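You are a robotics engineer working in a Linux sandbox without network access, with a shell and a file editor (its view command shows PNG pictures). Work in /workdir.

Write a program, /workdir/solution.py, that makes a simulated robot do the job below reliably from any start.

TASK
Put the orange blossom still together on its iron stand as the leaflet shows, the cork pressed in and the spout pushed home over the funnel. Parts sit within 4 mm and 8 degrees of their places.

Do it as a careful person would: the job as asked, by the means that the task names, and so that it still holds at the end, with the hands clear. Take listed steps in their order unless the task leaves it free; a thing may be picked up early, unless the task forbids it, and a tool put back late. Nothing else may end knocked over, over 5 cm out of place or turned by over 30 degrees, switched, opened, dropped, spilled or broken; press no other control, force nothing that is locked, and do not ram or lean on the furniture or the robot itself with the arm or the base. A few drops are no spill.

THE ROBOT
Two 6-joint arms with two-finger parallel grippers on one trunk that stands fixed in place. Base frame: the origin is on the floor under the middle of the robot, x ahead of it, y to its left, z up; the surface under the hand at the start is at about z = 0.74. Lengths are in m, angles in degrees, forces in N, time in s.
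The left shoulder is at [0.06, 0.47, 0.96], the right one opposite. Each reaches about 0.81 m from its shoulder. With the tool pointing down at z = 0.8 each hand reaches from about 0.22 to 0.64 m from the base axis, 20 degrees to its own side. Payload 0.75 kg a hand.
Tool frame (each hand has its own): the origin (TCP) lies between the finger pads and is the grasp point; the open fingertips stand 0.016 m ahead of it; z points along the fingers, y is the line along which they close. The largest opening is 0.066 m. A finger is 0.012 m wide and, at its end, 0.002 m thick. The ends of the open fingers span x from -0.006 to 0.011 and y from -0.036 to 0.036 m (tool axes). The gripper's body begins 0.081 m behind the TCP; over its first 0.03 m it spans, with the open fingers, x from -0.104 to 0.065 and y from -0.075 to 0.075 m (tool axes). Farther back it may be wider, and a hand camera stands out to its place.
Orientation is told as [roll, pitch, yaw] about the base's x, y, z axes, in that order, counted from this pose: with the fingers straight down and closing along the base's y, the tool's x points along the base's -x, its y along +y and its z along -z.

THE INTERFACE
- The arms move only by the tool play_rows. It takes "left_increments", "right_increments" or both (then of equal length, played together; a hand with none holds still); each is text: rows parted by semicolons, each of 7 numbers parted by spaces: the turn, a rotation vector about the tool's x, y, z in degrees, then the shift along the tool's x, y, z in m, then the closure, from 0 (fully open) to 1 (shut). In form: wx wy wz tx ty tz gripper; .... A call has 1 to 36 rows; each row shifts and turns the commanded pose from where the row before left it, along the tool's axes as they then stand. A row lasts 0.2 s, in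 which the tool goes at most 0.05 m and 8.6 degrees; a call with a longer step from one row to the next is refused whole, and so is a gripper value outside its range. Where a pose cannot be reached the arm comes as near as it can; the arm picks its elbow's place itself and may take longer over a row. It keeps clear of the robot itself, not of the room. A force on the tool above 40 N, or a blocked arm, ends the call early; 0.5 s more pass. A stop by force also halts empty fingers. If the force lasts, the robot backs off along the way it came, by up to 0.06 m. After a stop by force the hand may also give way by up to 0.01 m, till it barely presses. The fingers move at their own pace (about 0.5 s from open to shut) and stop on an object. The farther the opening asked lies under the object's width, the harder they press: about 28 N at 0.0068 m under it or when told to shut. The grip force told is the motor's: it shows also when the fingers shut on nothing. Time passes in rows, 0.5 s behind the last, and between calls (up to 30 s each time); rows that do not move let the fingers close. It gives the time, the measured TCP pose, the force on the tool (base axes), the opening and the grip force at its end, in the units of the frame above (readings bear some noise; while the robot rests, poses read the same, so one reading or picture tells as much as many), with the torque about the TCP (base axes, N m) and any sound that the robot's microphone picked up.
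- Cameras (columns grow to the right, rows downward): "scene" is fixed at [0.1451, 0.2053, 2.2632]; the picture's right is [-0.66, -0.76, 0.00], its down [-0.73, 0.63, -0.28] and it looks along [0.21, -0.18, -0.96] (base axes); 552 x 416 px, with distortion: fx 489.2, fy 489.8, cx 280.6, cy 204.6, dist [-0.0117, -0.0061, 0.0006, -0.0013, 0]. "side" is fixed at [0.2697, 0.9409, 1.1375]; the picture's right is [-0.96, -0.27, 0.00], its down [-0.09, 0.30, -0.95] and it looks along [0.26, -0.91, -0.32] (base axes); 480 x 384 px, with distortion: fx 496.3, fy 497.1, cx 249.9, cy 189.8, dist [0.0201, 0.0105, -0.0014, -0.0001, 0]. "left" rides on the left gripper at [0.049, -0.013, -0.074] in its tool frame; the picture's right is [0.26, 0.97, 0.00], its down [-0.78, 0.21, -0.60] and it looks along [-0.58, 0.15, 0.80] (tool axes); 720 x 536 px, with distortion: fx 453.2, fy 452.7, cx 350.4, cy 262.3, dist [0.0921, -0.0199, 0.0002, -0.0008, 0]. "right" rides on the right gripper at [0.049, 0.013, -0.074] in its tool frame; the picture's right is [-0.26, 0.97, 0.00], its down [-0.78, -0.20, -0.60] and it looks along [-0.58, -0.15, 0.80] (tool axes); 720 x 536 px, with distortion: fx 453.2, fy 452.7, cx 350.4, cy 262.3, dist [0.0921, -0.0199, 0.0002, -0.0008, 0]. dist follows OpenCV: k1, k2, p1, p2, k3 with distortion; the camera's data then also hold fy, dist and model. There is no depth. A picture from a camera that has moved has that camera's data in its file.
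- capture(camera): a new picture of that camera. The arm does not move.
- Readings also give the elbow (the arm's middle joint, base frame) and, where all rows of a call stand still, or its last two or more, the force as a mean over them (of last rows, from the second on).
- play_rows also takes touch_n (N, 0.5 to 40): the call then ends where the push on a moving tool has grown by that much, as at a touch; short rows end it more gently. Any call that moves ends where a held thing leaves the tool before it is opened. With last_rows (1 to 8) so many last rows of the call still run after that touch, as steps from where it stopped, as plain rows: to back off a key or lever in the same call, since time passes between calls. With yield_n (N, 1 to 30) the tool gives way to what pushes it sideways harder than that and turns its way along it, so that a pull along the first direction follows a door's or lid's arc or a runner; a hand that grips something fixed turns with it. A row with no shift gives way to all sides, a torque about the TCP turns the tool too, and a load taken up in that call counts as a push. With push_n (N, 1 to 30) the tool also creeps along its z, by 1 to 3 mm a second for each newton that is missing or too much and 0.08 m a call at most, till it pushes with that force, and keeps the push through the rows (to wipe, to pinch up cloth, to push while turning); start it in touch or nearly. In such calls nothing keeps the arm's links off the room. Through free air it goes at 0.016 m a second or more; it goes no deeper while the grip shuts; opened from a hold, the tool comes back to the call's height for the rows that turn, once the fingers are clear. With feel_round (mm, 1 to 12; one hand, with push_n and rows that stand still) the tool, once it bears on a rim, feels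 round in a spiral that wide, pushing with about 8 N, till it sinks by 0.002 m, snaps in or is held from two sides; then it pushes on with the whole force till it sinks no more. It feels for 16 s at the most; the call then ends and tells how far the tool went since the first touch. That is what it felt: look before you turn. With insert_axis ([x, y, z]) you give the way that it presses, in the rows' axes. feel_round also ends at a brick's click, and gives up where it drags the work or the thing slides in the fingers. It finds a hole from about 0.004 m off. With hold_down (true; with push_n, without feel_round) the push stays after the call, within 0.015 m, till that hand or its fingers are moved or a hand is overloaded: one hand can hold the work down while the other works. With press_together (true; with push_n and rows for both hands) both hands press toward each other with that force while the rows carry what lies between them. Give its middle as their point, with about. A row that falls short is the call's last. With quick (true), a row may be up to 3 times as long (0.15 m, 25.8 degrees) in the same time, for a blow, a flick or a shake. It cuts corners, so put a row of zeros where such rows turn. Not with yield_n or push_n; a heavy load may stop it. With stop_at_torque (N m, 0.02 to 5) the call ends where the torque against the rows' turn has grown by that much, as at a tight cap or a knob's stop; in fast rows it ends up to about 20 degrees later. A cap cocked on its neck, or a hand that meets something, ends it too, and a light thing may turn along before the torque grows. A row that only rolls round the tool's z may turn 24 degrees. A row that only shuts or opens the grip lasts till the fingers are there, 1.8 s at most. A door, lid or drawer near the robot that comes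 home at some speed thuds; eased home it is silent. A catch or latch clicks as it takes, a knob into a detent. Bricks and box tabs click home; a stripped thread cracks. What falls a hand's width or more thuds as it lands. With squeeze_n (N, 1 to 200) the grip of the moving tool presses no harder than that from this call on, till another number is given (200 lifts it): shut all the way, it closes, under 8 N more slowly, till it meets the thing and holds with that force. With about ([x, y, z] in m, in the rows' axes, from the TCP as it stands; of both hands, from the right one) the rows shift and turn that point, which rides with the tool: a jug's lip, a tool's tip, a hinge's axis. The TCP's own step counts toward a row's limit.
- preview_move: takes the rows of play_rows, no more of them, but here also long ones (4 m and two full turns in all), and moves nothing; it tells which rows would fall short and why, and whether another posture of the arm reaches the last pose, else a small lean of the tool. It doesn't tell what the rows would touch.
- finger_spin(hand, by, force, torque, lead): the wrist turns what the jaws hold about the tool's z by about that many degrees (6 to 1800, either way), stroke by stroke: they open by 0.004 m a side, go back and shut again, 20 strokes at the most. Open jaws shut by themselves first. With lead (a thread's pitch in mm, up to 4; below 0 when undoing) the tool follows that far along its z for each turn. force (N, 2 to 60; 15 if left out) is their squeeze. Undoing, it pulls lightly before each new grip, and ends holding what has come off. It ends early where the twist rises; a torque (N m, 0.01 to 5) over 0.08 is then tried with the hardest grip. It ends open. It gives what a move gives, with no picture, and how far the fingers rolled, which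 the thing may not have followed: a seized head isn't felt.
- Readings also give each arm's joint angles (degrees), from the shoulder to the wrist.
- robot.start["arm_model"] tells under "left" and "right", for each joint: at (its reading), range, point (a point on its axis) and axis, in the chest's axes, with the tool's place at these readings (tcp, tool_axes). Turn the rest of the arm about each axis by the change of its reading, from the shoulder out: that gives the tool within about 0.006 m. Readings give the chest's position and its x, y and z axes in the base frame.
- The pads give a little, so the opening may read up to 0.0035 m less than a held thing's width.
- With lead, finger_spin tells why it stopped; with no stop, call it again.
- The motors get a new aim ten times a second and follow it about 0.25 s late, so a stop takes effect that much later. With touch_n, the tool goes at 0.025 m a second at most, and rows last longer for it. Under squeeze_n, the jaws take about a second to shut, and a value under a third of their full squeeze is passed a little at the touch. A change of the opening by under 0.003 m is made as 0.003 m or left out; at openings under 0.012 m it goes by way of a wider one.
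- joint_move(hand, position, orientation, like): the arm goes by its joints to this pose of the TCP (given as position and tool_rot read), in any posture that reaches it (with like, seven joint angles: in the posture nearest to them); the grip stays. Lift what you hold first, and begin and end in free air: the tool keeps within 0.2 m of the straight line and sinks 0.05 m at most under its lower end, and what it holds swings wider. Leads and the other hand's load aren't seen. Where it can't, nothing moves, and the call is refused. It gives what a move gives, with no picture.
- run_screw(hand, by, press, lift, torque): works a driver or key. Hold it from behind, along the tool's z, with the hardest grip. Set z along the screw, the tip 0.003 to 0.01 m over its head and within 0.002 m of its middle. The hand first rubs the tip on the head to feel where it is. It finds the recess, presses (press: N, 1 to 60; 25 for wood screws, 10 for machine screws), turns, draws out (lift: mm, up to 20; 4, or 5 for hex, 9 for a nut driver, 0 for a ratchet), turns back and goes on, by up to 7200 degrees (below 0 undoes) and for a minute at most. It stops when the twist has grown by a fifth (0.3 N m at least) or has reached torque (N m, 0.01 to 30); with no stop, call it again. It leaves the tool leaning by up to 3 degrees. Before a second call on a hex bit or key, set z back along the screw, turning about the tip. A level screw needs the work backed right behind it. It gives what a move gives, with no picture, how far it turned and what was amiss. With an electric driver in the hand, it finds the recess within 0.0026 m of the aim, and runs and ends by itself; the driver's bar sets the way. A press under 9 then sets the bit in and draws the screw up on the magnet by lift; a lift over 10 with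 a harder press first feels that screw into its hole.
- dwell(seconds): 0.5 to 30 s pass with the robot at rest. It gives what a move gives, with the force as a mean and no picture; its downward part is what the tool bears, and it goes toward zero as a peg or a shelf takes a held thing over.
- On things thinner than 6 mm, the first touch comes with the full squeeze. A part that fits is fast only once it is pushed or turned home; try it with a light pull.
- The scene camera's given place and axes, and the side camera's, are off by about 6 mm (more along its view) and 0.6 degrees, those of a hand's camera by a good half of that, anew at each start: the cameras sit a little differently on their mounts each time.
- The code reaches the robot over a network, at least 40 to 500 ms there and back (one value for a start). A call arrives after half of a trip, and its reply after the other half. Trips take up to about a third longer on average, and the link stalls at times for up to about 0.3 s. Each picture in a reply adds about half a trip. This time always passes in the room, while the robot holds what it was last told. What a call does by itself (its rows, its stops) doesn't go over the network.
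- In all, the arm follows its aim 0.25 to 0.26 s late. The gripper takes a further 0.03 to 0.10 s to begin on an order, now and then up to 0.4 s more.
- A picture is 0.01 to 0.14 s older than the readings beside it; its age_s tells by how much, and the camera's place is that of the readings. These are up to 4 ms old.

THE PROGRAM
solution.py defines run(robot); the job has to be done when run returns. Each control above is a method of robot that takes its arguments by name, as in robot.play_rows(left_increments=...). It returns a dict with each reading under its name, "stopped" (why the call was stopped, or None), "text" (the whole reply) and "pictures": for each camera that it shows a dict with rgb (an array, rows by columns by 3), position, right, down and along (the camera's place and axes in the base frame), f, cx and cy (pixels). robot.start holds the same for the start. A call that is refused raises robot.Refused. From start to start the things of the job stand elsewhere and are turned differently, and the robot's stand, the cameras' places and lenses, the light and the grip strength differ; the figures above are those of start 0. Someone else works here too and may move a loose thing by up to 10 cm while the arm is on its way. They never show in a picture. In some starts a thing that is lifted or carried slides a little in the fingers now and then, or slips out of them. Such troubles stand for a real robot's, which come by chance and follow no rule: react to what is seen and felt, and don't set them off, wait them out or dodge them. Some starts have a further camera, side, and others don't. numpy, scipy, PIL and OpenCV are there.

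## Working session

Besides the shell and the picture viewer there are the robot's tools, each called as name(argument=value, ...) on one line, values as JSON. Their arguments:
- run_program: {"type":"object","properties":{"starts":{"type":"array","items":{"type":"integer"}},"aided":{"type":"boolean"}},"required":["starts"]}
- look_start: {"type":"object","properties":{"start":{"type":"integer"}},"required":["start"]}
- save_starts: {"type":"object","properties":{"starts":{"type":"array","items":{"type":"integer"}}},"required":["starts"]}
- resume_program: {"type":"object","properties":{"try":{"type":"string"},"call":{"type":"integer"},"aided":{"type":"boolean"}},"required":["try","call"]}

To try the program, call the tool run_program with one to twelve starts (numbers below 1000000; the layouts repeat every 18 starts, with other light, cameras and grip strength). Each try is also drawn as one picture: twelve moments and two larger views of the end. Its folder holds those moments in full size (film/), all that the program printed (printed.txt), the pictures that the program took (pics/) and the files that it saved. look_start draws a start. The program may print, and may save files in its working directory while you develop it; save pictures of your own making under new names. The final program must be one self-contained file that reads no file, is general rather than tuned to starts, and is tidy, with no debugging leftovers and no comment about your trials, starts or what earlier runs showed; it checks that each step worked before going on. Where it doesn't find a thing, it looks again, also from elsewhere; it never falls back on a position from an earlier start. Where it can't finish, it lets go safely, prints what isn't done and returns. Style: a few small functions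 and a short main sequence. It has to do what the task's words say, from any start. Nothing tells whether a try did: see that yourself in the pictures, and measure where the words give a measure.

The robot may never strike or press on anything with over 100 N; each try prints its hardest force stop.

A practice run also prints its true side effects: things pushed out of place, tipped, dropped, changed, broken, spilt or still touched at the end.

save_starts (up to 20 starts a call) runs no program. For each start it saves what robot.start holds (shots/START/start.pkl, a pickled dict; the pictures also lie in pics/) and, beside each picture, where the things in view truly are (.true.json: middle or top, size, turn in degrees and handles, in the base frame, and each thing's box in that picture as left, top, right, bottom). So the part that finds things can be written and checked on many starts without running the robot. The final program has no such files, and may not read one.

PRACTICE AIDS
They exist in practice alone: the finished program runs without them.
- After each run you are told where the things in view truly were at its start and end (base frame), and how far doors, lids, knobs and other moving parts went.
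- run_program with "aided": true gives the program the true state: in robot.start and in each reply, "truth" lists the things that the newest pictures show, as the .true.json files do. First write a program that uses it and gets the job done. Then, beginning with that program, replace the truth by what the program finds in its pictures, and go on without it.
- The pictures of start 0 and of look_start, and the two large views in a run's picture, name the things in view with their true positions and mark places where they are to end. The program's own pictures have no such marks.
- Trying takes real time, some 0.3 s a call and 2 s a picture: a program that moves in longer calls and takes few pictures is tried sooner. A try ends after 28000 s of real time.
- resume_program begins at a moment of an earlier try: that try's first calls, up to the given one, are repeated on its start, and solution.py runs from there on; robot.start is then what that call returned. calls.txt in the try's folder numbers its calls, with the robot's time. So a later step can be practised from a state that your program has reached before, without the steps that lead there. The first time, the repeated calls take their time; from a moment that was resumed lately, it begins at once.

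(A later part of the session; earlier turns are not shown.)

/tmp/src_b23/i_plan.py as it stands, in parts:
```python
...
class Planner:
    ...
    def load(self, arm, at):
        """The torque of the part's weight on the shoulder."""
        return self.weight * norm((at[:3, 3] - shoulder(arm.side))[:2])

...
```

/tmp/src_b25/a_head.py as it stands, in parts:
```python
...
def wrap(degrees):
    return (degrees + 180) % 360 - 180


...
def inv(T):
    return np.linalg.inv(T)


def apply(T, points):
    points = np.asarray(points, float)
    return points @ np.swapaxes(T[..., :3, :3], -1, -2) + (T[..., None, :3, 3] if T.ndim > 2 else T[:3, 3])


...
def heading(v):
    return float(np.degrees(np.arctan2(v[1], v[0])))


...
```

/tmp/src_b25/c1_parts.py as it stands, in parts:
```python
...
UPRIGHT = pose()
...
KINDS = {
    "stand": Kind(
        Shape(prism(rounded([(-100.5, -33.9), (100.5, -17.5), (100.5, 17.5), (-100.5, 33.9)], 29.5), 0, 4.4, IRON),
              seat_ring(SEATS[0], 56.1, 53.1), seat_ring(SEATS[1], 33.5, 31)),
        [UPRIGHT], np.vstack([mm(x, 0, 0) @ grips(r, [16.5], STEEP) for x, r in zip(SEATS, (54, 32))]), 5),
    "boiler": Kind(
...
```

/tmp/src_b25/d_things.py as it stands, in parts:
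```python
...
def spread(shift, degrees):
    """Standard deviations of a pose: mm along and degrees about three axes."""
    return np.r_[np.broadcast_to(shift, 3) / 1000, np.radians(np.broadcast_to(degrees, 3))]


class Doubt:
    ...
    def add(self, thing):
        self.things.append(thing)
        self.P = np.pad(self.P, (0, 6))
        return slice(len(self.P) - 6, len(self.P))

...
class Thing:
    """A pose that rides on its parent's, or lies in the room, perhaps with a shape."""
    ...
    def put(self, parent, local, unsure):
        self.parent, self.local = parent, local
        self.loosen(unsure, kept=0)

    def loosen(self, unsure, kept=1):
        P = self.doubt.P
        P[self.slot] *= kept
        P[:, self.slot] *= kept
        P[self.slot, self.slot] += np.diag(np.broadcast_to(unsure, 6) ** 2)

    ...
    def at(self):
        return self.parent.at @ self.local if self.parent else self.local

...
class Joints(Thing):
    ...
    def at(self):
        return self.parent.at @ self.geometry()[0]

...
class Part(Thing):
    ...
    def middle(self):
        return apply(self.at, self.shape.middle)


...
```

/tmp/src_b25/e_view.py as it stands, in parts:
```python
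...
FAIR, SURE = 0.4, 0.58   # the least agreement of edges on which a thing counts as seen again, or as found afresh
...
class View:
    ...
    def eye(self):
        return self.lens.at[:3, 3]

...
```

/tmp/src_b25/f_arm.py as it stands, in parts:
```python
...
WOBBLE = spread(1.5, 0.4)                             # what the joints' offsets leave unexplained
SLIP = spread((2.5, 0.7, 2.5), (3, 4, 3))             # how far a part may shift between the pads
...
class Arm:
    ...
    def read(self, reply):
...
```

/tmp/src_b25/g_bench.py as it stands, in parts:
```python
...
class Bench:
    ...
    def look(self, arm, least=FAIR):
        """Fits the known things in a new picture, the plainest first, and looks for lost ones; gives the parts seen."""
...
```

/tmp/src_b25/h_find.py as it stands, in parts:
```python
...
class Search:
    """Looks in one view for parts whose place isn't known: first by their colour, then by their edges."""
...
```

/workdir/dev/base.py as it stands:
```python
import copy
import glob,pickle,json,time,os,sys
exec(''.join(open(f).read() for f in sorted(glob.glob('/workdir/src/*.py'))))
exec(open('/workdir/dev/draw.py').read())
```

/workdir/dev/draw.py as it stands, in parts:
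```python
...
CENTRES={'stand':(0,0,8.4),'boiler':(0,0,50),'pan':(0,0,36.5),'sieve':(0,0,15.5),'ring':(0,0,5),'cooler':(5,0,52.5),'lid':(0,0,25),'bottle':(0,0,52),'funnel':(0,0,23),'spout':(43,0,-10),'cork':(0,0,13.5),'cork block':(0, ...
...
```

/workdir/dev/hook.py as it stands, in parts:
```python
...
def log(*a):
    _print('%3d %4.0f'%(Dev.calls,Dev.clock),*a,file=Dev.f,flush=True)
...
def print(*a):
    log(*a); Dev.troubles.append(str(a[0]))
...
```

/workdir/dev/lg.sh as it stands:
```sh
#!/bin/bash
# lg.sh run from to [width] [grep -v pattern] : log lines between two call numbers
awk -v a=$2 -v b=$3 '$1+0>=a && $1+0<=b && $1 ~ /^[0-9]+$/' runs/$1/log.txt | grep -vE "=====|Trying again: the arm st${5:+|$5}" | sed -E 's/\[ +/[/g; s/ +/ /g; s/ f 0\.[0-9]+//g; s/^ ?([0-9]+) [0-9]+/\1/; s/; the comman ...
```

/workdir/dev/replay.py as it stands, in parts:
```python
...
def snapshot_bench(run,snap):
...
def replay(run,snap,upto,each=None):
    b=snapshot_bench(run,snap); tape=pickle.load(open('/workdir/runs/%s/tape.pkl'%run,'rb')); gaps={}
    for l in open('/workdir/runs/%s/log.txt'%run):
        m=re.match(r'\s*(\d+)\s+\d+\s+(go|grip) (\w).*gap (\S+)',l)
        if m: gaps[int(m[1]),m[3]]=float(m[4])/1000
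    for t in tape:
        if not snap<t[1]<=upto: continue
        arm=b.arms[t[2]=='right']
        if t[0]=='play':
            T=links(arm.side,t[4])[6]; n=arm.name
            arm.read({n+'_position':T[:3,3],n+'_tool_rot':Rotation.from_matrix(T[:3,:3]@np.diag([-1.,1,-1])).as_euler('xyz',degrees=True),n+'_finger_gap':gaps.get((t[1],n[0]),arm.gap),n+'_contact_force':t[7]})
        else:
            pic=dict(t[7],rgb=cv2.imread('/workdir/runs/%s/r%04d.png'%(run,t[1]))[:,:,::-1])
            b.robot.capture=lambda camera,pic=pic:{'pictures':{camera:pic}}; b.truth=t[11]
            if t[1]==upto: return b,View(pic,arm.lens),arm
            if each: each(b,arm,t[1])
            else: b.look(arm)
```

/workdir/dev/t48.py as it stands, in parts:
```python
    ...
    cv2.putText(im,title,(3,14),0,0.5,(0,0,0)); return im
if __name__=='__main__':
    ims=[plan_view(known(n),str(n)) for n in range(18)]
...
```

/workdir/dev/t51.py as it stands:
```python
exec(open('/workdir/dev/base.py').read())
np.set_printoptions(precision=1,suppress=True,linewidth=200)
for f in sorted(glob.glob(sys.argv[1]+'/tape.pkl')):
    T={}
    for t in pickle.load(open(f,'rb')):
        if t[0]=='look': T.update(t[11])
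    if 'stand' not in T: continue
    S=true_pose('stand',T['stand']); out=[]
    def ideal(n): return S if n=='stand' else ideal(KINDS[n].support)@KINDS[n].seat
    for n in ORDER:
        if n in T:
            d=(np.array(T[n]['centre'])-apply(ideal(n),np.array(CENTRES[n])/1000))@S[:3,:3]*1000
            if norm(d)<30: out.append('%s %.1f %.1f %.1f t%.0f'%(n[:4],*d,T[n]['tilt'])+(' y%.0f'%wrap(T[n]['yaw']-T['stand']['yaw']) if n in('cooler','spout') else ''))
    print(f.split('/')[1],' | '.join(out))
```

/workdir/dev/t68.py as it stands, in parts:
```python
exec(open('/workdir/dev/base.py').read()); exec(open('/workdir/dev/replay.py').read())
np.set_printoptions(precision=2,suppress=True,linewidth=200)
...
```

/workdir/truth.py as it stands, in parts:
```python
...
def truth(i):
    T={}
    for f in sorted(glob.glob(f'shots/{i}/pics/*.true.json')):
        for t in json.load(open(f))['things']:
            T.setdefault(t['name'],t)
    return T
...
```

```bash
cd /workdir; python3 dev/t51.py 'runs/025_*'; cat dev/t82.py; cat dev/still.py; cat dev/fake.py; cat dev/t37.py
```

```text
025_start48 boil 0.1 -0.2 0.5 t0 | pan 0.5 -1.0 0.0 t0 | siev 1.5 -2.8 0.0 t0 | ring 1.0 -1.9 0.5 t0 | cool -1.3 -2.8 -0.1 t0 y0 | cork -0.5 -3.2 0.1 t0 | lid -1.2 -2.0 0.4 t0 | bott -0.5 0.0 0.5 t0 | funn -1.4 -0.5 0.5 t0 | spou -0.2 -1.4 -0.5 t2 y0
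025_start49 boil 0.5 -0.9 0.5 t0 | pan 1.0 -1.8 0.0 t0 | siev 0.1 -2.3 0.0 t0 | ring 0.6 -3.1 0.5 t0 | cool -1.3 -2.5 -0.1 t0 y0 | cork -0.2 -2.5 0.1 t0 | lid -0.4 -1.4 0.4 t0 | bott -0.3 -1.3 0.5 t0 | funn -0.3 -1.3 0.5 t0 | spou -0.5 -0.9 -0.5 t2 y0
025_start50 boil -0.2 0.4 0.5 t0 | pan 0.1 -0.5 0.0 t0 | siev 1.8 1.0 0.0 t0 | ring -0.6 -1.7 0.5 t0 | cool -1.5 -1.7 -0.1 t0 y1 | cork -0.7 -4.2 0.1 t0 | lid -1.6 -2.0 0.4 t0 | bott 0.2 -0.7 0.5 t0 | funn -0.0 0.3 0.5 t0 | spou -1.3 0.4 -0.5 t2 y1
025_start51 boil -0.2 -2.6 0.5 t0 | pan 0.1 -3.6 0.0 t0 | siev 2.0 -3.1 0.0 t0 | ring 1.3 -4.3 0.5 t0 | cool -0.5 -4.6 -0.1 t0 y2 | cork 0.7 -7.4 0.1 t0 | lid 1.3 -4.3 0.4 t0 | bott 0.5 0.9 0.5 t0 | funn 0.7 -0.1 0.5 t0 | spou 0.1 -2.2 -0.5 t2 y2
025_start52 boil 1.0 0.1 0.5 t0 | pan 1.4 -0.8 0.0 t0 | siev 1.0 0.1 0.0 t0 | ring 0.5 -1.2 0.5 t0 | cool -1.4 -0.8 -0.1 t0 y-2 | cork -0.0 1.0 0.1 t0 | lid -0.8 -0.7 0.4 t0 | bott -1.0 0.0 0.5 t0 | funn -0.6 -0.9 0.5 t0 | spou -0.3 -3.2 -0.5 t2 y-2
025_start53 boil -1.7 -1.1 0.5 t0 | pan -2.3 -2.4 0.0 t0 | siev -1.7 -1.1 0.0 t0 | ring -2.0 -3.3 0.5 t0 | cool -4.2 -2.4 -0.1 t0 y0 | cork -2.4 -2.0 0.1 t0 | lid -2.6 -1.4 0.4 t0 | bott -0.8 0.6 0.5 t0 | funn 0.4 -0.1 0.5 t0 | spou -3.0 -1.6 -0.5 t2 y0
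025_start54 boil -0.0 -2.2 0.5 t0 | pan -1.0 -2.3 0.0 t0 | siev -2.1 -1.4 0.0 t0 | ring -2.0 -2.4 0.5 t0 | cool -3.9 -3.1 -0.1 t0 y-1 | cork -3.3 -1.0 0.1 t0 | lid -3.1 -1.5 0.4 t0 | bott 0.4 -0.1 0.5 t0 | funn 1.4 -0.0 0.5 t0 | spou -3.5 -3.7 -0.5 t7 y-2
025_start55 boil -1.1 -0.2 0.5 t0 | pan -1.0 -1.2 0.0 t0 | siev -1.0 -2.2 0.0 t0 | ring -2.0 -1.2 0.5 t0 | cool -4.0 -1.1 -0.1 t0 y1 | cork -2.9 -2.8 0.1 t0 | lid -2.1 -0.2 0.4 t0 | bott -0.9 -0.3 0.5 t0 | funn -1.9 -0.4 0.5 t0 | spou -3.0 0.6 -0.5 t2 y1
025_start57 boil -1.7 -0.7 0.5 t0 | pan -1.8 0.3 0.0 t0 | siev -1.0 1.5 0.0 t0 | ring -1.8 0.3 0.5 t0 | cool -3.9 0.8 -0.1 t0 y-1 | cork -3.1 2.7 0.1 t0 | lid -3.0 1.2 0.4 t0 | bott -0.6 -2.0 0.5 t0 | funn -1.4 -3.2 0.5 t0 | spou -3.2 -1.2 -0.5 t4 y-1
025_start58 boil -0.4 0.4 0.5 t0 | pan -1.4 0.0 0.0 t0 | siev 0.5 0.7 0.0 t0 | ring -0.1 -0.6 0.5 t0 | cool -2.2 0.4 -0.1 t0 y-2 | cork -0.9 3.3 0.1 t0 | lid -0.1 -0.6 0.4 t0 | bott -0.8 -1.0 0.5 t0 | funn 0.5 -1.6 0.5 t0 | spou -1.1 -3.3 -0.5 t4 y-2
025_start59 boil -0.2 1.2 0.5 t0 | pan 0.7 1.7 0.0 t0 | siev 0.3 0.3 0.0 t0 | ring 0.7 1.7 0.5 t0 | cool 0.1 2.0 -0.1 t0 y-2 | cork 1.5 4.0 0.1 t0 | lid 1.2 0.8 0.4 t0 | bott 1.1 -0.1 0.5 t0 | funn 1.1 -0.1 0.5 t0 | spou 0.9 -0.3 -0.5 t4 y-2
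025_start60 boil -0.2 -1.3 0.5 t0 | pan 0.0 -3.3 0.0 t0 | siev -0.1 -2.3 0.0 t0 | ring 2.1 -4.1 0.5 t0 | cool 1.1 -3.7 -0.1 t0 y0 | cork 1.8 -4.1 0.1 t0 | lid 1.0 -3.2 0.4 t0
# history of true (and estimated) offsets from the ideal axis on the stand, base axes
exec(open('/workdir/dev/base.py').read())
np.set_printoptions(precision=1,suppress=True,linewidth=200,sign=' ')
names=sys.argv[2:]
for f in sorted(glob.glob(sys.argv[1]+'/tape.pkl')):
    print(f); last=None
    for t in pickle.load(open(f,'rb')):
        if t[0]!='look' or 'stand' not in t[11] or 'boiler' not in t[11] or 'stand' not in t[4]: continue
        T=t[11]; S=true_pose('stand',T['stand']); out=[]; key=[tuple(T['stand']['centre'][:2])+(T['stand']['yaw'],)]
        def ideal(n,S): return S if n=='stand' else ideal(KINDS[n].support,S)@KINDS[n].seat
        for n in names:
            if n in T and n in t[4]:
                c=np.array(CENTRES[n])/1000
                d=(np.array(T[n]['centre'])-apply(ideal(n,S),c))*1000; e=(apply(t[4][n],c)-apply(ideal(n,t[4]['stand']),c))*1000
                if norm(d)<10: out.append('%s%s %s e%s'%(n[:3],'*' if n in t[12] else '',d[:2],e[:2])); key.append(tuple(T[n]['centre']))
        if key!=last and out: print('  ',t[1],np.array(key[0])*(1000,1000,1),' | '.join(out))
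        last=key
# a view, its scenery and parts from one recorded look
_tapes={}
def looks(run):
    if run not in _tapes: _tapes[run]={t[1]:t for t in pickle.load(open('/workdir/runs/%s/tape.pkl'%run,'rb')) if t[0]=='look'}
    return _tapes[run]
def truth_at(run,call):
    T={}
    for c,t in looks(run).items():
        if c<=call: T.update(t[11])
    return T
def still(run,call,lost):
    t=looks(run)[call]; d=Doubt(); lens=Thing(d,local=t[3],unsure=spread(2,0.3))
    view=View(dict(t[7],rgb=cv2.imread('/workdir/runs/%s/r%04d.png'%(run,call))[:,:,::-1]),lens)
    parts={k:Part(d,k) for k in KINDS}
    for k,at in t[4].items():
        if k not in lost: parts[k].put(None,at,spread(1,0.3)); parts[k].lost=False
    fingers=[Thing(d,local=at,shape=Shape(finger(w))) for at,w in zip(t[5],(1,-1,1,-1))]
    return view,parts,[*(p for p in parts.values() if not p.lost),*fingers,Balls(t[6])]
def build(pic,lens,at,fingers,balls,lost):
    d=Doubt(); view=View(pic,Thing(d,local=lens,unsure=spread(2,0.3))); parts={k:Part(d,k) for k in KINDS}
    for k,T in at.items():
        if k not in lost: parts[k].put(None,T,spread(1,0.3)); parts[k].lost=False
    return view,parts,[*(p for p in parts.values() if not p.lost),*[Thing(d,local=T,shape=Shape(finger(w))) for T,w in zip(fingers,(1,-1,1,-1))],Balls(balls)]
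def stills():
    for n in range(18,36):
        for i,s in enumerate(pickle.load(open('/tmp/stills_%d.pkl'%n,'rb'))): yield '%d.%d'%(n%18,i),s
    L=looks('023_start41'); at=dict(L[60][4]); T=truth_at('023_start41',60)
    off=at['funnel block'][:3,3]+(0,0,.011)-T['funnel block']['centre']
    at['funnel']=pose(off+T['funnel']['centre'])@turn(2,172)@turn(1,62)@mm(0,0,-23)
    for c in sorted(L)[:30]:
        t=L[c]; yield '41.%d'%c,(dict(t[7],rgb=cv2.imread('/workdir/runs/023_start41/r%04d.png'%c)[:,:,::-1]),t[3],{**at,**t[4]},t[5],t[6])
class _T(dict):
    def __missing__(s,tag):
        n=int(tag.split('.')[0])%18; s[tag]=free_top(pickle.load(open('/workdir/shots/%d/start.pkl'%n,'rb'))['pictures']['scene']); return s[tag]
TOPS=_T()
class Fake:
    """kinematic stand-in for the robot"""
    class Refused(Exception): pass
    def __init__(s,n):
        s.start=pickle.load(open(f'/workdir/shots/{n}/start.pkl','rb')); s.T={h:read_pose(s.start,h) for h in('left','right')}; s.g={'left':0,'right':0}; s.calls=0; s.rows=0
        s.truth={TRUE_NAMES[t['name']]:t for f in glob.glob(f'/workdir/shots/{n}/pics/*.true.json') for t in json.load(open(f))['things'] if t['name'] in TRUE_NAMES}
    def play_rows(s,**k):
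        s.calls+=1
        for h in s.T:
            for r in k.get(h+'_increments','').split(';'):
                if r.strip():
                    v=np.array(r.split(),float); assert norm(v[:3])<=8.6 and norm(v[3:6])<=.05 and 0<=v[6]<=1,v
                    s.T[h]=s.T[h]@pose(v[3:6],Rotation.from_rotvec(v[:3],degrees=True).as_matrix()); s.g[h]=v[6]; s.rows+=1
        d={'stopped':None}
        for h,T in s.T.items():
            d[h+'_position']=T[:3,3]; d[h+'_tool_rot']=Rotation.from_matrix(T[:3,:3]@np.diag([-1.,1,-1])).as_euler('xyz',degrees=True); d[h+'_finger_gap']=0.066*(1-s.g[h]); d[h+'_contact_force']=[0,0,0]; d[h+'_gripper_force']=0
        return d
def known(n):
    r=Fake(n); b=Bench(r); b.surveyed=True
    for k,t in r.truth.items(): p=b.parts[k]; p.put(None,true_pose(k,t),spread(1,1)); p.lost=False
    return b
exec(open('/workdir/dev/base.py').read()); exec(open('/workdir/dev/fake.py').read())
os.makedirs('/tmp/fk%s'%sys.argv[1],exist_ok=True); os.chdir('/tmp/fk%s'%sys.argv[1])
exec(open('/workdir/dev/hook.py').read())
def look(s,arm,least=0):
    for p in s.parts.values(): p.lost=False
    return list(s.parts.values())
Bench.look=look; Arm.holds=lambda s:s.held is not None
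_ho=Arm.hold
def hold(s,part,grip): _ho(s,part,inv(part.at)@s.tool.at)
Arm.hold=hold
def learn(s,moved): s.sag=np.zeros(6)
Arm.learn=learn; PLAY[:]=1e-6
_pd=press_down
def press_down(b,arm): _pd(b,arm); b.snapped=True
mark=lambda *a:None
_pr=print
def print(*a):
    _pr(*a)
    if len(Dev.troubles)<4: pickle.dump(snapshot(b),open('/tmp/fs_%d_%d.pkl'%(n,len(Dev.troubles)),'wb'))
    if len(Dev.troubles)>3: raise SystemError
_tr=Bench.travel
def travel(s,arm,tool):
    pickle.dump((arm.name,tool),open('/tmp/ft_%d_%d.pkl'%(n,len(Dev.troubles)+1),'wb')); _tr(s,arm,tool)
Bench.travel=travel
for n in map(int,sys.argv[1:]):
    b=known(n); b.robot=Rec(b.robot); t0=time.time(); Dev.calls=0; Dev.troubles=[]; log('LAYOUT',n)
    try:
        persist(b,shift_stand,b.parts['stand'])
        for name in('cork','bottle','funnel','spout'): persist(b,sort_out,b.parts[name])
        for name in ORDER:
            persist(b,fit,b.parts[name])
            if name=='cork': persist(b,press_cork,b.parts[name])
        persist(b,look_over); persist(b,withdraw)
    except Exception: _print(traceback.format_exc()[-250:])
    _print(n,'calls',Dev.calls,'rows',b.robot.r.rows,'%.0fs'%(time.time()-t0),Dev.troubles[:4],flush=True)
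```

```bash
cd /workdir; cat dev/draw.py | head -60; bash dev/lg.sh 025_start51 130 260 210 'XXXX' | grep -v ' go ' | head -120
```

```text
TRUE_NAMES={'iron stand':'stand','copper boiler':'boiler','blossom pan':'pan','sieve disc':'sieve','cork ring':'ring','copper cooler':'cooler','copper lid':'lid','blossom water bottle':'bottle','tin funnel':'funnel','spout pipe':'spout','cork stopper':'cork','stopper block':'cork block','funnel block':'funnel block'}
CENTRES={'stand':(0,0,8.4),'boiler':(0,0,50),'pan':(0,0,36.5),'sieve':(0,0,15.5),'ring':(0,0,5),'cooler':(5,0,52.5),'lid':(0,0,25),'bottle':(0,0,52),'funnel':(0,0,23),'spout':(43,0,-10),'cork':(0,0,13.5),'cork block':(0,0,9),'funnel block':(0,0,11)}
def true_pose(name,t):
    c=np.array(t['centre']); Y=turn(2,t['yaw'])
    R=Y@turn(0,90) if name=='spout' else turn(0,180) if name=='cork' else turn(2,180)@turn(1,62) if t['tilt']>30 else Y
    return pose(c)@R@inv(mm(*CENTRES[name]))
def overlay(view,things,others,scale=1,rot=True):
    im=np.clip(255*(view.rgb/255)**0.75,0,255).astype(np.uint8)[:,:,::-1].copy()
    if scale!=1: im=cv2.resize(im,None,fx=scale,fy=scale,interpolation=cv2.INTER_CUBIC)
    for t in things:
        try: e=Edges(view,t,others,6/scale)
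        except Exception: continue
        if not e.length: continue
        tr=e.pulls(*e.search(3),1.2)[1]
        for p,g in zip(e.pixels()[0],tr):
            cv2.circle(im,tuple(np.round(((p+.5)*scale-.5)*16).astype(int)),14,(0,255,0) if g>0.4 else (255,0,255),-1,cv2.LINE_AA,4)
    return im[::-1,::-1].copy() if rot else im
def label(im,t,row=0):
    cv2.putText(im,t,(3,14+15*row),0,0.45,(0,0,0),3); cv2.putText(im,t,(3,14+15*row),0,0.45,(0,255,255),1); return im
def sheet(fn,ims,cols):
    H=max(i.shape[0] for i in ims); W=max(i.shape[1] for i in ims)
    ims=[cv2.copyMakeBorder(i,0,H-i.shape[0],0,W-i.shape[1],0) for i in ims]
    while len(ims)%cols: ims.append(np.zeros_like(ims[0]))
    cv2.imwrite(fn,np.vstack([np.hstack(ims[r:r+cols]) for r in range(0,len(ims),cols)]))
131 grip l gap 3.5 force 33.1
132 STOP stopped in row 6 (left hand): the held thing left the tool
135 grip l gap 12.0 force 0.0
138 look l pan 0.79 ring 0.88 sieve 0.81 funne 0.31 +boiler | err [3.2 1.3 0.8] tilt 0.2/0.0
140 look l pan 0.80 ring 0.83 +boiler | err [3.4 1.3 0.5] tilt 0.1/0.0
140 LEG boiler left ease 0.52 to stand tilt 40 az 50 -> tilt 40 az -34
142 look l boile 0.75 | err [3.4 1.2 0.7] tilt 0.1/0.0
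144 look l boile 0.71 | err [3.4 1.2 0.7] tilt 0.1/0.0
147 grip l gap 3.8 force 33.0
149 look l boile 0.70 | err [4. 1.8 -0.2] tilt 0.8/1.0 pad [1.1 -0.5 -0. 0.8 0.7 -0.2]
152 look r stand 0.59 boile 0.59 spout 0.62 pan 0.70 funne 0.81 bottl 0.70 | err [3.6 -0.4 -0.5] tilt 3.0/3.0 rel [-0.5 -0.4 -0.9] off [2.9 -1.2 35.6] pad [1.5 -0.5 1.6 2. 5.4 -1.1]
153 look l boile 0.66 stand 0.78 | err [3.3 -0.3 0.4] tilt 2.5/3.0 rel [-0.9 -0.3 0. ] off [2.6 -1.1 35.5] pad [1.8 -0.1 2.2 2. 5.2 -1.2]
153 offset 35.6 4.9 turned 2.4
156 look r stand 0.81 boile 0.65 pan 0.79 bottl 0.79 ring 0.75 | err [3.7 -0.4 0.1] tilt 0.7/1.0 rel [-0.6 -0.2 -0.4] off [2.8 0. 31.1] pad [1.7 -0.1 2.3 2.1 5.5 -1.3]
157 look l boile 0.63 stand 0.75 | err [3.3 -0.5 0.1] tilt 0.3/1.0 rel [-1.1 -0.3 -0.4] off [2.3 -0.1 31.2] pad [1.6 -0.1 2.3 2.2 5.2 -1.3]
157 offset 31.2 2.5 turned 0.2
159 look r stand 0.81 boile 0.61 pan 0.80 bottl 0.79 ring 0.77 | err [3.9 -0.9 -0.2] tilt 0.4/1.0 rel [-0.5 -0.7 -0.7] off [-0.1 1.5 16.8] pad [1.6 -0.1 2.1 2.2 5.5 -1.1]
160 look l boile 0.63 stand 0.70 | err [3.5 -1.1 0.9] tilt 0.3/1.0 rel [-1. -0.9 0.3] off [-0.6 1.4 16.9] pad [1.6 -0.1 2.2 2.3 5.3 -1.3]
160 offset 16.9 1.7 turned 0.3
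162 look r stand 0.82 boile 0.60 pan 0.81 bottl 0.80 ring 0.73 | err [3.4 -0.4 0.3] tilt 0.5/1.0 rel [-1.1 -0.2 -0.3] off [-0.6 1.1 15.3] pad [1.6 -0.2 2. 2.3 5.6 -1.1]
163 look l boile 0.62 stand 0.71 | err [3.3 -0.5 0.3] tilt 0.3/1.0 rel [-1.1 -0.4 -0.3] off [-0.6 0.9 15.3] pad [1.6 -0.1 2.2 2.3 5.3 -1.3]
163 offset 15.3 1.3 turned 0.2
168 look r stand 0.70 boile 0.70 pan 0.80 bottl 0.80 ring 0.67 | err [2.5 -0.8 -0.2] tilt 0.6/0.0 rel [-1.9 -0.7 -0.8] off [0.6 -0.5 -0.2] pad [2.2 -0.1 0.5 1.9 5.3 -1. ]
169 look l boile 0.62 stand 0.73 | err [2.3 -1.1 -0.2] tilt 0.4/0.0 rel [-2.3 -1. -0.8] off [0.2 -0.7 -0.2] pad [1.8 -0.3 1.4 1.9 4.8 -1.5]
169 offset -0.2 0.9 turned 0.2
170 grip l gap 31.2 force 0.0
172 look r stand 0.70 boile 0.68 pan 0.81 bottl 0.75 ring 0.70 | err [2.5 -1.3 -0.2] tilt 0.5/0.0 rel [-2. -1. -0.8] off [0.4 -0.7 -0.2]
173 look l boile 0.74 stand 0.65 bottl 0.66 funne 0.67 | err [2.6 -1. -0.1] tilt 0.4/0.0 rel [-1.5 -0.5 -0.9] off [0.9 -0.3 -0.4]
173 SITS boiler True 0.9 -0.4 0.2
173 STEP fit pan
176 look l coole 0.79 +pan | err [5. -0.3 0.4] tilt 0.1/0.0
176 LEG pan left ease 1.00 to boiler tilt 33 az -44 -> tilt 33 az -28
178 look l pan 0.73 | err [4.3 -0.4 0.4] tilt 0.1/0.0
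181 look l pan 0.69 | err [4.3 -0.3 0.4] tilt 0.1/0.0
186 grip l gap 5.9 force 33.3
188 look l pan 0.60 | err [4.9 -0. -0.5] tilt 5.0/5.0 pad [-3.5 -0.1 -5.8 4.5 -1.9 -2.9]
191 look r pan 0.64 boile 0.82 bottl 0.81 sieve 0.73 funne 0.83 | err [4.1 -0.6 0.4] tilt 4.3/4.0 rel [0.4 0.7 0.1] off [-2.3 -0.3 57.6] pad [-3.8 -0.1 -5.9 5.4 -5.8 -3.3]
192 look l pan 0.62 stand 0.84 | err [4.1 -0.4 0.4] tilt 4.2/4.0 rel [0.4 0.7 0.1] off [-2.2 -0.3 57.6] pad [-3.6 -0.2 -6.8 5.1 -6. -3.5]
192 Trying again: the pan has left the fingers.
194 grip l gap 17.3 force 0.1
197 look l pan 0.73 coole 0.83 stand 0.81 boile 0.57 bottl 0.84 | err [6.3 -1.1 -0. ] tilt 0.2/0.0 rel [4.5 -1.3 0.2] off [6. -1.2 -0.3]
199 look r pan 0.71 boile 0.72 bottl 0.80 funne 0.86 | err [4.9 -0.8 0.8] tilt 0.0/0.0 rel [1.3 -0.4 1.5] off [3.2 -0.3 1. ]
199 SITS pan True 3.2 1.0 0.7
199 STEP fit sieve
202 look l ring 0.86 bottl 0.75 funne 0.71 stand 0.76 +sieve | err [3.4 1.2 0. ] tilt 0.4/0.0
202 LEG sieve right ease 0.50 to pan tilt 30 az 70 -> tilt 30 az 26
205 look r sieve 0.83 ring 0.86 funne 0.51 | err [3.2 0.7 0.3] tilt 0.2/0.0
208 look r sieve 0.83 ring 0.87 funne 0.41 | err [3.2 0.6 0.4] tilt 0.1/0.0
211 grip r gap 20.6 force 32.9
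214 look r sieve 0.71 ring 0.86 funne 0.68 | err [3.2 -0.3 0.5] tilt 1.0/1.0 pad [0.6 -0.7 0.5 0.6 -0. -0.4]
217 look l pan 0.69 sieve 0.70 lid 0.79 | err [3.7 -0.5 1.6] tilt 0.7/1.0 rel [-0.4 0.4 1.1] off [-1.4 -1.6 98.1] pad [2.1 -0.7 -1.1 0.3 -0.5 -0.2]
218 look r sieve 0.70 | err [3.5 -0.3 0.3] tilt 0.6/1.0 rel [-0.4 0.4 -0.2] off [-1.4 -1.6 97.8] pad [2.4 -0.2 -0.8 0.2 -0.3 -0.2]
218 offset 97.8 1.7 turned 0.4
221 look l pan 0.72 sieve 0.67 lid 0.87 spout 0.88 bottl 0.79 | err [4.2 -2.5 0.7] tilt 1.3/1.0 rel [0.2 -0.8 0.6] off [-0.9 -1.9 78.6] pad [2.8 -0.2 -1.1 -0.1 -1.1 -0.3]
222 look r sieve 0.72 pan 0.71 | err [4.1 -2.6 0.5] tilt 1.0/0.0 rel [-0.2 -1.1 0.2] off [-1.2 -2.2 78.2] pad [2.7 -0.1 -1.1 0.3 -0.7 -0.2]
222 offset 78.2 1.9 turned 0.7
224 look l pan 0.69 sieve 0.72 lid 0.89 spout 0.85 bottl 0.80 | err [3.5 -1.6 0.5] tilt 0.8/0.0 rel [-0.6 0.1 0.5] off [0.3 0.1 62.5] pad [2.5 -0. -1. -0. -1.3 -0.2]
225 look r sieve 0.80 pan 0.69 | err [3.3 -2.1 0.5] tilt 0.5/0.0 rel [-0.8 -0.6 0.7] off [0.1 -0.7 62.7] pad [2.7 -0.2 -1. 0.1 -1. -0.2]
225 offset 62.7 0.6 turned 0.2
235 look l pan 0.71 lid 0.90 sieve 0.53 spout 0.88 bottl 0.79 | err [3.2 -1.7 0. ] tilt 1.0/0.0 rel [-1.1 0.7 -0. ] off [-1.1 1.7 -0. ] pad [2.9 -0.1 -0.7 0.1 0.9 -0.2]
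236 look r pan 0.79 sieve 0.68 | err [3.7 -2.1 -0.2] tilt 0.8/0.0 rel [-0.6 0.2 -0.2] off [-0.6 1.2 -0.2] pad [1.9 -0. 0. 0.7 0.5 -0.3]
236 offset -0.2 0.6 turned 1.0
237 grip r gap 41.8 force 0.1
239 look l pan 0.74 sieve 0.71 lid 0.89 spout 0.86 bottl 0.76 | err [3.5 -2.7 -0.2] tilt 0.2/0.0 rel [-0.6 0.2 -0.3] off [-0.6 1.2 -0.3]
240 look r pan 0.74 sieve 0.72 | err [3.6 -2.4 0.1] tilt 0.5/0.0 rel [-0.5 0.4 -0. ] off [-0.5 1.4 -0. ]
240 SITS sieve True 1.5 -0.0 0.3
240 STEP fit ring
243 look l stand 0.76 funne 0.80 spout 0.84 bottl 0.75 cork 0.75 +ring | err [4.7 1.4 -0. ] tilt 0.0/0.0
243 LEG ring left ease 1.00 to pan tilt 30 az -50 -> tilt 30 az -13
245 look l ring 0.75 | err [4.8 1.1 0. ] tilt 0.0/0.0
248 look l ring 0.79 | err [4.7 1.1 0. ] tilt 0.0/0.0
253 grip l gap 6.1 force 33.4
254 STOP stopped in row 6 (left hand): the held thing left the tool
257 grip l gap 12.0 force 0.1
260 grip r gap 53.8 force 0.0
```

```bash
mkdir -p /workdir/dev && cd /workdir && cat > dev/t90.py <<'E'
# replays seating episodes with estimator variants: t90.py <variant> <parts> <glob>
exec(open('/workdir/dev/base.py').read()); exec(open('/workdir/dev/replay.py').read())
cv2.setNumThreads(1)
np.set_printoptions(precision=1,suppress=True,linewidth=200,sign=' ')
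def episodes(run):
    L=[l.split() for l in open('/workdir/runs/%s/log.txt'%run)]; part=None; out=[]; cur=None
    for w in L:
        if len(w)<3: continue
        if w[2]=='LEG' and w[3] in KINDS: part=w[3]
        if w[2]=='=====' and w[3]=='seat.run': cur=[part,int(w[0]),None,None]
        elif cur and w[2]=='=====' and w[3]=='seat.lower' and cur[2] is None: cur[2]=int(w[0])
        elif cur and w[2]=='Trying': cur=None
        elif cur and cur[2] and w[2]=='offset': cur[3]=int(w[0]); out.append(cur); cur=None
    return out
ALONG,ACROSS,TURN=map(float,sys.argv[1].split(','))
_track=track
def track(view,thing,others,least=FAIR):
    g=view.lens
    if isinstance(thing,Part) and ALONG:
        s=apply(inv(g.parent.at),thing.middle()); P=g.doubt.P
        g.put(g.parent,UPRIGHT,0); P=g.doubt.P
        G=np.eye(6); G[:3,3:]=np.cross(np.eye(3),s).T*-1
        S=np.diag(spread(ACROSS,TURN)**2); S[:3,:3]+=np.outer(s,s)*(ALONG/100)**2
        P[g.slot,g.slot]=G@S@G.T
    r=_track(view,thing,others,least); g.put(g.parent,UPRIGHT,0); return r
_View=View
def episode(run,tape,name,first,lower,last):
    b=snapshot_bench(run,first); g=Thing(b.doubt); part=b.parts[name]; sup=b.parts[part.kind.support]
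    holder=next(a for a in b.arms if a.held); n=0; res={}; Search.find=lambda *a:None
    def V(p,l): g.put(l,UPRIGHT,0); return _View(p,g)
    globals()['View']=V; truth={}
    for t in tape:
        if t[0]=='look' and t[1]<=last: truth.update(t[11])
        if not first<t[1]<=last: continue
        if t[0]=='reply' and t[2]!='capture':
            for a in b.arms: a.read(t[4])
        elif t[0]=='look':
            arm=b.arms[t[2]=='right']
            if arm is not holder:
                if t[1]>lower: holder.tool.loosen(WOBBLE/2)
                holder.pad.loosen(SLIP/2 if n==0 or t[1]>lower else SLIP/4); n+=1
            pic=dict(t[7],rgb=cv2.imread('/workdir/runs/%s/r%04d.png'%(run,t[1]))[:,:,::-1])
            b.robot.capture=lambda camera,pic=pic:{'pictures':{camera:pic}}
            b.look(arm)
            e=lambda p:apply(p.at,np.array(CENTRES[p.name])/1000)-truth[p.name]['centre']
            yaw=wrap(heading(part.at[:3,0])-heading(b.parts['stand'].at[:3,0])-truth[name]['yaw']+truth['stand']['yaw']) if not part.round else 0
            res['pre' if t[1]<=lower else 'post']=np.r_[(e(part)-e(sup))*1000,yaw]
    return res
if __name__=='__main__':
    R={}
    for d in sorted(sum((glob.glob('/workdir/runs/'+g) for g in sys.argv[3:]),[])):
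        run=d.split('/')[-1]; tape=pickle.load(open(d+'/tape.pkl','rb')); done=set()
        for name,*ep in episodes(run):
            if name in sys.argv[2].split(',') and name not in done:
                done.add(name); r=episode(run,tape,name,*ep); R[run,name]=r
    pickle.dump(R,open('/tmp/t90_%s_%s.pkl'%(sys.argv[1],sys.argv[2]),'wb'))
    for name in sys.argv[2].split(','):
        for k in('pre','post'):
            a=np.array([r[k] for (_,n),r in R.items() if n==name]); print(sys.argv[1],name,k,len(a),'mean',a.mean(0),'rms',np.sqrt((a*a).mean(0)),'lat %.2f'%np.sqrt((a[:,:2]**2).sum(1).mean()),'max %.1f'%np.hypot(a[:,0],a[:,1]).max())
E
export OMP_NUM_THREADS=1 OPENBLAS_NUM_THREADS=1
time (python3 dev/t90.py 0,0,0 boiler,pan,cooler '025_*' & python3 dev/t90.py 1,0.3,0.2 boiler,pan,cooler '025_*'; wait)
```

```text
0,0,0 boiler pre 12 mean [ 19.7 -85.8   3.    0. ] rms [  56.6  209.9    8.     0. ] lat 217.43 max 562.8
0,0,0 boiler post 12 mean [ 19.5 -86.3   0.3   0. ] rms [  56.2  210.6    1.9    0. ] lat 217.99 max 562.6
0,0,0 pan pre 11 mean [-49.4  -8.3  19.3   0. ] rms [ 116.5   22.1   44.9    0. ] lat 118.57 max 279.5
0,0,0 pan post 11 mean [-48.8  -8.1  16.    0. ] rms [ 115.9   22.2   38.     0. ] lat 117.97 max 279.4
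0,0,0 cooler pre 12 mean [  15.3  141.4   13.6    3.9] rms [  38.6  345.3   33.8   16.1] lat 347.48 max 853.6
0,0,0 cooler post 12 mean [  16.1  141.2   10.5    4.1] rms [  39.   345.2   25.6   16.2] lat 347.40 max 853.2
1,0.3,0.2 boiler pre 12 mean [ 19.6 -85.8   3.    0. ] rms [  56.5  210.1    8.     0. ] lat 217.58 max 562.9
1,0.3,0.2 boiler post 12 mean [ 19.5 -86.1   0.2   0. ] rms [  56.2  210.7    1.9    0. ] lat 218.07 max 563.0
1,0.3,0.2 pan pre 11 mean [-49.5  -8.2  20.    0. ] rms [ 116.6   22.1   45.1    0. ] lat 118.64 max 279.6
1,0.3,0.2 pan post 11 mean [-49.3  -8.2  16.7   0. ] rms [ 116.2   22.2   38.2    0. ] lat 118.29 max 279.7
1,0.3,0.2 cooler pre 12 mean [  15.8  141.4   13.4    4. ] rms [  38.9  345.3   33.7   16.2] lat 347.53 max 853.7
1,0.3,0.2 cooler post 12 mean [  16.7  141.3   10.4    4.1] rms [  39.6  345.3   25.4   16.3] lat 347.55 max 853.3
real	6m37.689s
user	12m25.649s
sys	0m2.201s
```

```bash
cd /workdir; cat > dev/t91.py <<'E'
import pickle,sys,numpy as np
np.set_printoptions(precision=1,suppress=True,linewidth=200,sign=' ')
Rs=[pickle.load(open(f,'rb')) for f in sys.argv[1:]]
for name in sorted({k[1] for k in Rs[0]}):
    keys=[k for k in Rs[0] if k[1]==name and all(k in R for R in Rs)]
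    for k in keys: print(k[0][-2:],name[:4],' | '.join('%s %s'%(R[k]['pre'],R[k]['post']) for R in Rs))
    for w in('pre','post'):
        ok=[k for k in keys if np.abs(Rs[0][k][w][:3]).max()<7]
        for R in Rs:
            a=np.array([R[k][w] for k in ok]); print('  ',name,w,len(a),'mean',a.mean(0),'rms',np.sqrt((a*a).mean(0)),'lat %.2f'%np.sqrt((a[:,:2]**2).sum(1).mean()))
E
python3 dev/t91.py /tmp/t90_0,0,0_boiler,pan,cooler.pkl /tmp/t90_1,0.3,0.2_boiler,pan,cooler.pkl
```

```text
48 boil [ 0.4 -1.4  0.2  0. ] [ 0.1 -1.1 -0.5  0. ] | [ 0.3  0.1 -0.2  0. ] [-0.3  1.1 -0.8  0. ]
49 boil [-1.  -0.5 -0.8  0. ] [ 0.2 -0.7 -0.5  0. ] | [-1.  -0.5 -0.6  0. ] [ 0.  -0.6 -0.4  0. ]
50 boil [ 190.  -529.8   22.6    0. ] [ 188.3 -530.2    4.4    0. ] | [ 189.6 -530.    22.2    0. ] [ 188.2 -530.6    4.4    0. ]
51 boil [-1.1 -0.4 -0.3  0. ] [-2.3 -1.  -0.8  0. ] | [-1.8 -0.9 -0.3  0. ] [-2.4 -1.1 -0.9  0. ]
52 boil [ 0.7 -0.5  0.5  0. ] [ 0.3 -0.6 -0.1  0. ] | [ 0.6 -0.9  0.7  0. ] [ 0.5 -1.1  0.2  0. ]
53 boil [ 0.2 -0.4  0.3  0. ] [ 0.2 -0.3 -0.2  0. ] | [ 0.2  0.7  0.1  0. ] [ 0.1  0.8 -1.2  0. ]
54 boil [-0.2  0.1  0.6  0. ] [-0.5 -0.4 -0.   0. ] | [-0.5  0.3  0.5  0. ] [-0.6 -0.3 -0.2  0. ]
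55 boil [ 0.2  0.9 -0.9  0. ] [ 0.2  0.  -1.1  0. ] | [-0.3  0.8 -0.3  0. ] [-0.6 -0.1 -0.6  0. ]
57 boil [-1.8  0.6 -1.   0. ] [-1.2  0.2  0.4  0. ] | [-1.7 -0.7 -0.6  0. ] [-1.3 -0.8  0.7  0. ]
58 boil [ 1.3  0.2 -0.8  0. ] [ 0.6  0.8 -1.2  0. ] | [ 1.6  0.4 -1.1  0. ] [ 2.   1.4 -1.4  0. ]
59 boil [-0.3 -0.  -0.5  0. ] [-0.4 -0.7 -1.2  0. ] | [-0.2 -0.5 -0.7  0. ] [-0.2 -0.3 -1.3  0. ]
60 boil [  48.3 -498.2   16.3    0. ] [  48.9 -501.3    4.3    0. ] | [  48.1 -498.9   16.4    0. ] [  48.9 -501.3    4.1    0. ]
   boiler pre 10 mean [-0.2 -0.1 -0.3  0. ] rms [ 0.9  0.6  0.6  0. ] lat 1.10
   boiler pre 10 mean [-0.3 -0.1 -0.2  0. ] rms [ 1.   0.6  0.6  0. ] lat 1.21
   boiler post 10 mean [-0.3 -0.4 -0.5  0. ] rms [ 0.9  0.7  0.7  0. ] lat 1.11
   boiler post 10 mean [-0.3 -0.1 -0.6  0. ] rms [ 1.1  0.9  0.9  0. ] lat 1.40
48 cool [-0.2  0.3  0.1 -0.5] [ 1.   0.6  0.1 -2. ] | [ 0.3 -0.3 -0.3 -0.7] [ 1.1  0.4 -0.1 -2.1]
49 cool [-1.7  0.  -0.1 -0.8] [-0.4 -0.3  0.1 -1.3] | [ 0.1  0.3 -0.6 -0.7] [ 2.2 -0.4 -0.4 -1.2]
50 cool [  85.7  849.3   82.3   55.7] [  87.3  848.8   63.    55.9] | [  86.9  849.2   81.9   55.8] [  88.7  848.7   62.4   56. ]
51 cool [-0.4  1.4 -0.  -0.6] [ 1.7  1.1  0.2  0.1] | [ 0.6  1.4 -0.  -0.7] [ 2.   1.2  0.2  0.1]
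52 cool [ 1.   0.7 -0.8  0.1] [ 0.5  0.1 -0.3  0. ] | [-0.2  0.5 -0.5  0.2] [-0.7 -0.1 -0.   0.1]
53 cool [ 0.1 -0.2 -0.  -0.9] [ 0.2 -0.1 -0.1  0. ] | [-0.3 -0.1 -0.1 -0.7] [-0.   0.6  0.2  0.2]
54 cool [ 0.4  0.9 -0.  -0.7] [-0.1 -0.   0.4  0.3] | [ 0.7  0.9  0.1 -0.6] [ 0.1  0.2  0.6  0.3]
55 cool [ 0.1  0.6 -0.4  0.7] [ 0.7  1.3 -0.4  1. ] | [ 0.8  0.8 -0.4  0.7] [ 1.3  1.4 -0.1  0.8]
57 cool [-1.2 -0.6 -0.8  0. ] [-0.4 -0.1  0.5  0.4] | [ 0.6 -0.7 -1.7  0. ] [ 1.9 -0.5 -0.2  0.4]
58 cool [-0.5  1.2 -0.5 -0.6] [ 0.1  0.5  0.3  0. ] | [-0.2  1.  -0.7 -0.4] [-0.3  0.6  0.3  0.3]
59 cool [-1.8  0.5 -0.1 -0.4] [ 0.2 -0.1  0.2 -0. ] | [-2.4  0.9 -0.1 -0.3] [-0.2  0.3  0.4 -0.1]
60 cool [102.5 842.5  83.5  -4.8] [102.9 842.4  62.6  -5.2] | [103.1 842.6  83.1  -4.9] [104.6 842.9  62.1  -5.2]
   cooler pre 10 mean [-0.4  0.5 -0.3 -0.4] rms [ 1.   0.8  0.4  0.6] lat 1.22
   cooler pre 10 mean [ 0.   0.5 -0.4 -0.3] rms [ 0.9  0.8  0.6  0.5] lat 1.19
   cooler post 10 mean [ 0.4  0.3  0.1 -0.1] rms [ 0.7  0.6  0.3  0.8] lat 0.94
   cooler post 10 mean [ 0.7  0.4  0.1 -0.1] rms [ 1.3  0.7  0.3  0.8] lat 1.44
48 pan [ 1.  -0.3  0.3  0. ] [ 0.3  0.   0.4  0. ] | [ 1.  -0.1  1.1  0. ] [ 0.  -0.1  1.1  0. ]
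49 pan [ 0.2  0.3  0.3  0. ] [-0.3  0.8 -0.7  0. ] | [-0.1  0.4  1.7  0. ] [-0.  -0.2  0.4  0. ]
50 pan [-275.7  -22.1  105.9    0. ] [-273.   -22.    89.5    0. ] | [-276.   -21.9  106.5    0. ] [-274.3  -21.8   89.8    0. ]
52 pan [-0.2 -0.4  0.4  0. ] [ 0.4  0.2 -0.2  0. ] | [-0.4 -0.2  1.1  0. ] [ 0.1  0.2  0.3  0. ]
53 pan [ 0.3  0.6 -0.   0. ] [ 2.2 -0.1  0.   0. ] | [ 0.4  0.4  0.8  0. ] [ 0.6 -0.2  1.   0. ]
54 pan [ 0.3 -0.1 -0.3  0. ] [ 1.3  0.6 -0.1  0. ] | [ 0.3 -0.   0.   0. ] [ 0.   0.4  0.5  0. ]
55 pan [ 0.3 -0.3  0.1  0. ] [ 1.1  0.2 -0.3  0. ] | [ 0.2 -0.1  0.3  0. ] [ 1.2 -0.   0.3  0. ]
57 pan [ 0.2  0.9  0.3  0. ] [ 1.7  0.1 -0.6  0. ] | [-0.   1.1  0.9  0. ] [ 0.5  0.5  0.1  0. ]
58 pan [-0.2 -0.1  0.6  0. ] [-0.3 -0.4 -0.   0. ] | [ 0.  -0.1  1.2  0. ] [-0.2 -0.4  0.6  0. ]
59 pan [ 1.3 -0.2  0.3  0. ] [ 0.4  1.2 -0.6  0. ] | [ 1.1  0.5  1.5  0. ] [ 0.3  1.1  0.7  0. ]
60 pan [-270.6  -69.9  104.6    0. ] [-270.4  -70.2   89.     0. ] | [-270.7  -69.9  105.     0. ] [-270.7  -70.2   89.4    0. ]
   pan pre 9 mean [ 0.4  0.   0.2  0. ] rms [ 0.6  0.4  0.4  0. ] lat 0.73
   pan pre 9 mean [ 0.3  0.2  1.   0. ] rms [ 0.6  0.4  1.1  0. ] lat 0.71
   pan post 9 mean [ 0.8  0.3 -0.2  0. ] rms [ 1.1  0.5  0.4  0. ] lat 1.23
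   pan post 9 mean [ 0.3  0.1  0.6  0. ] rms [ 0.5  0.5  0.6  0. ] lat 0.67
```

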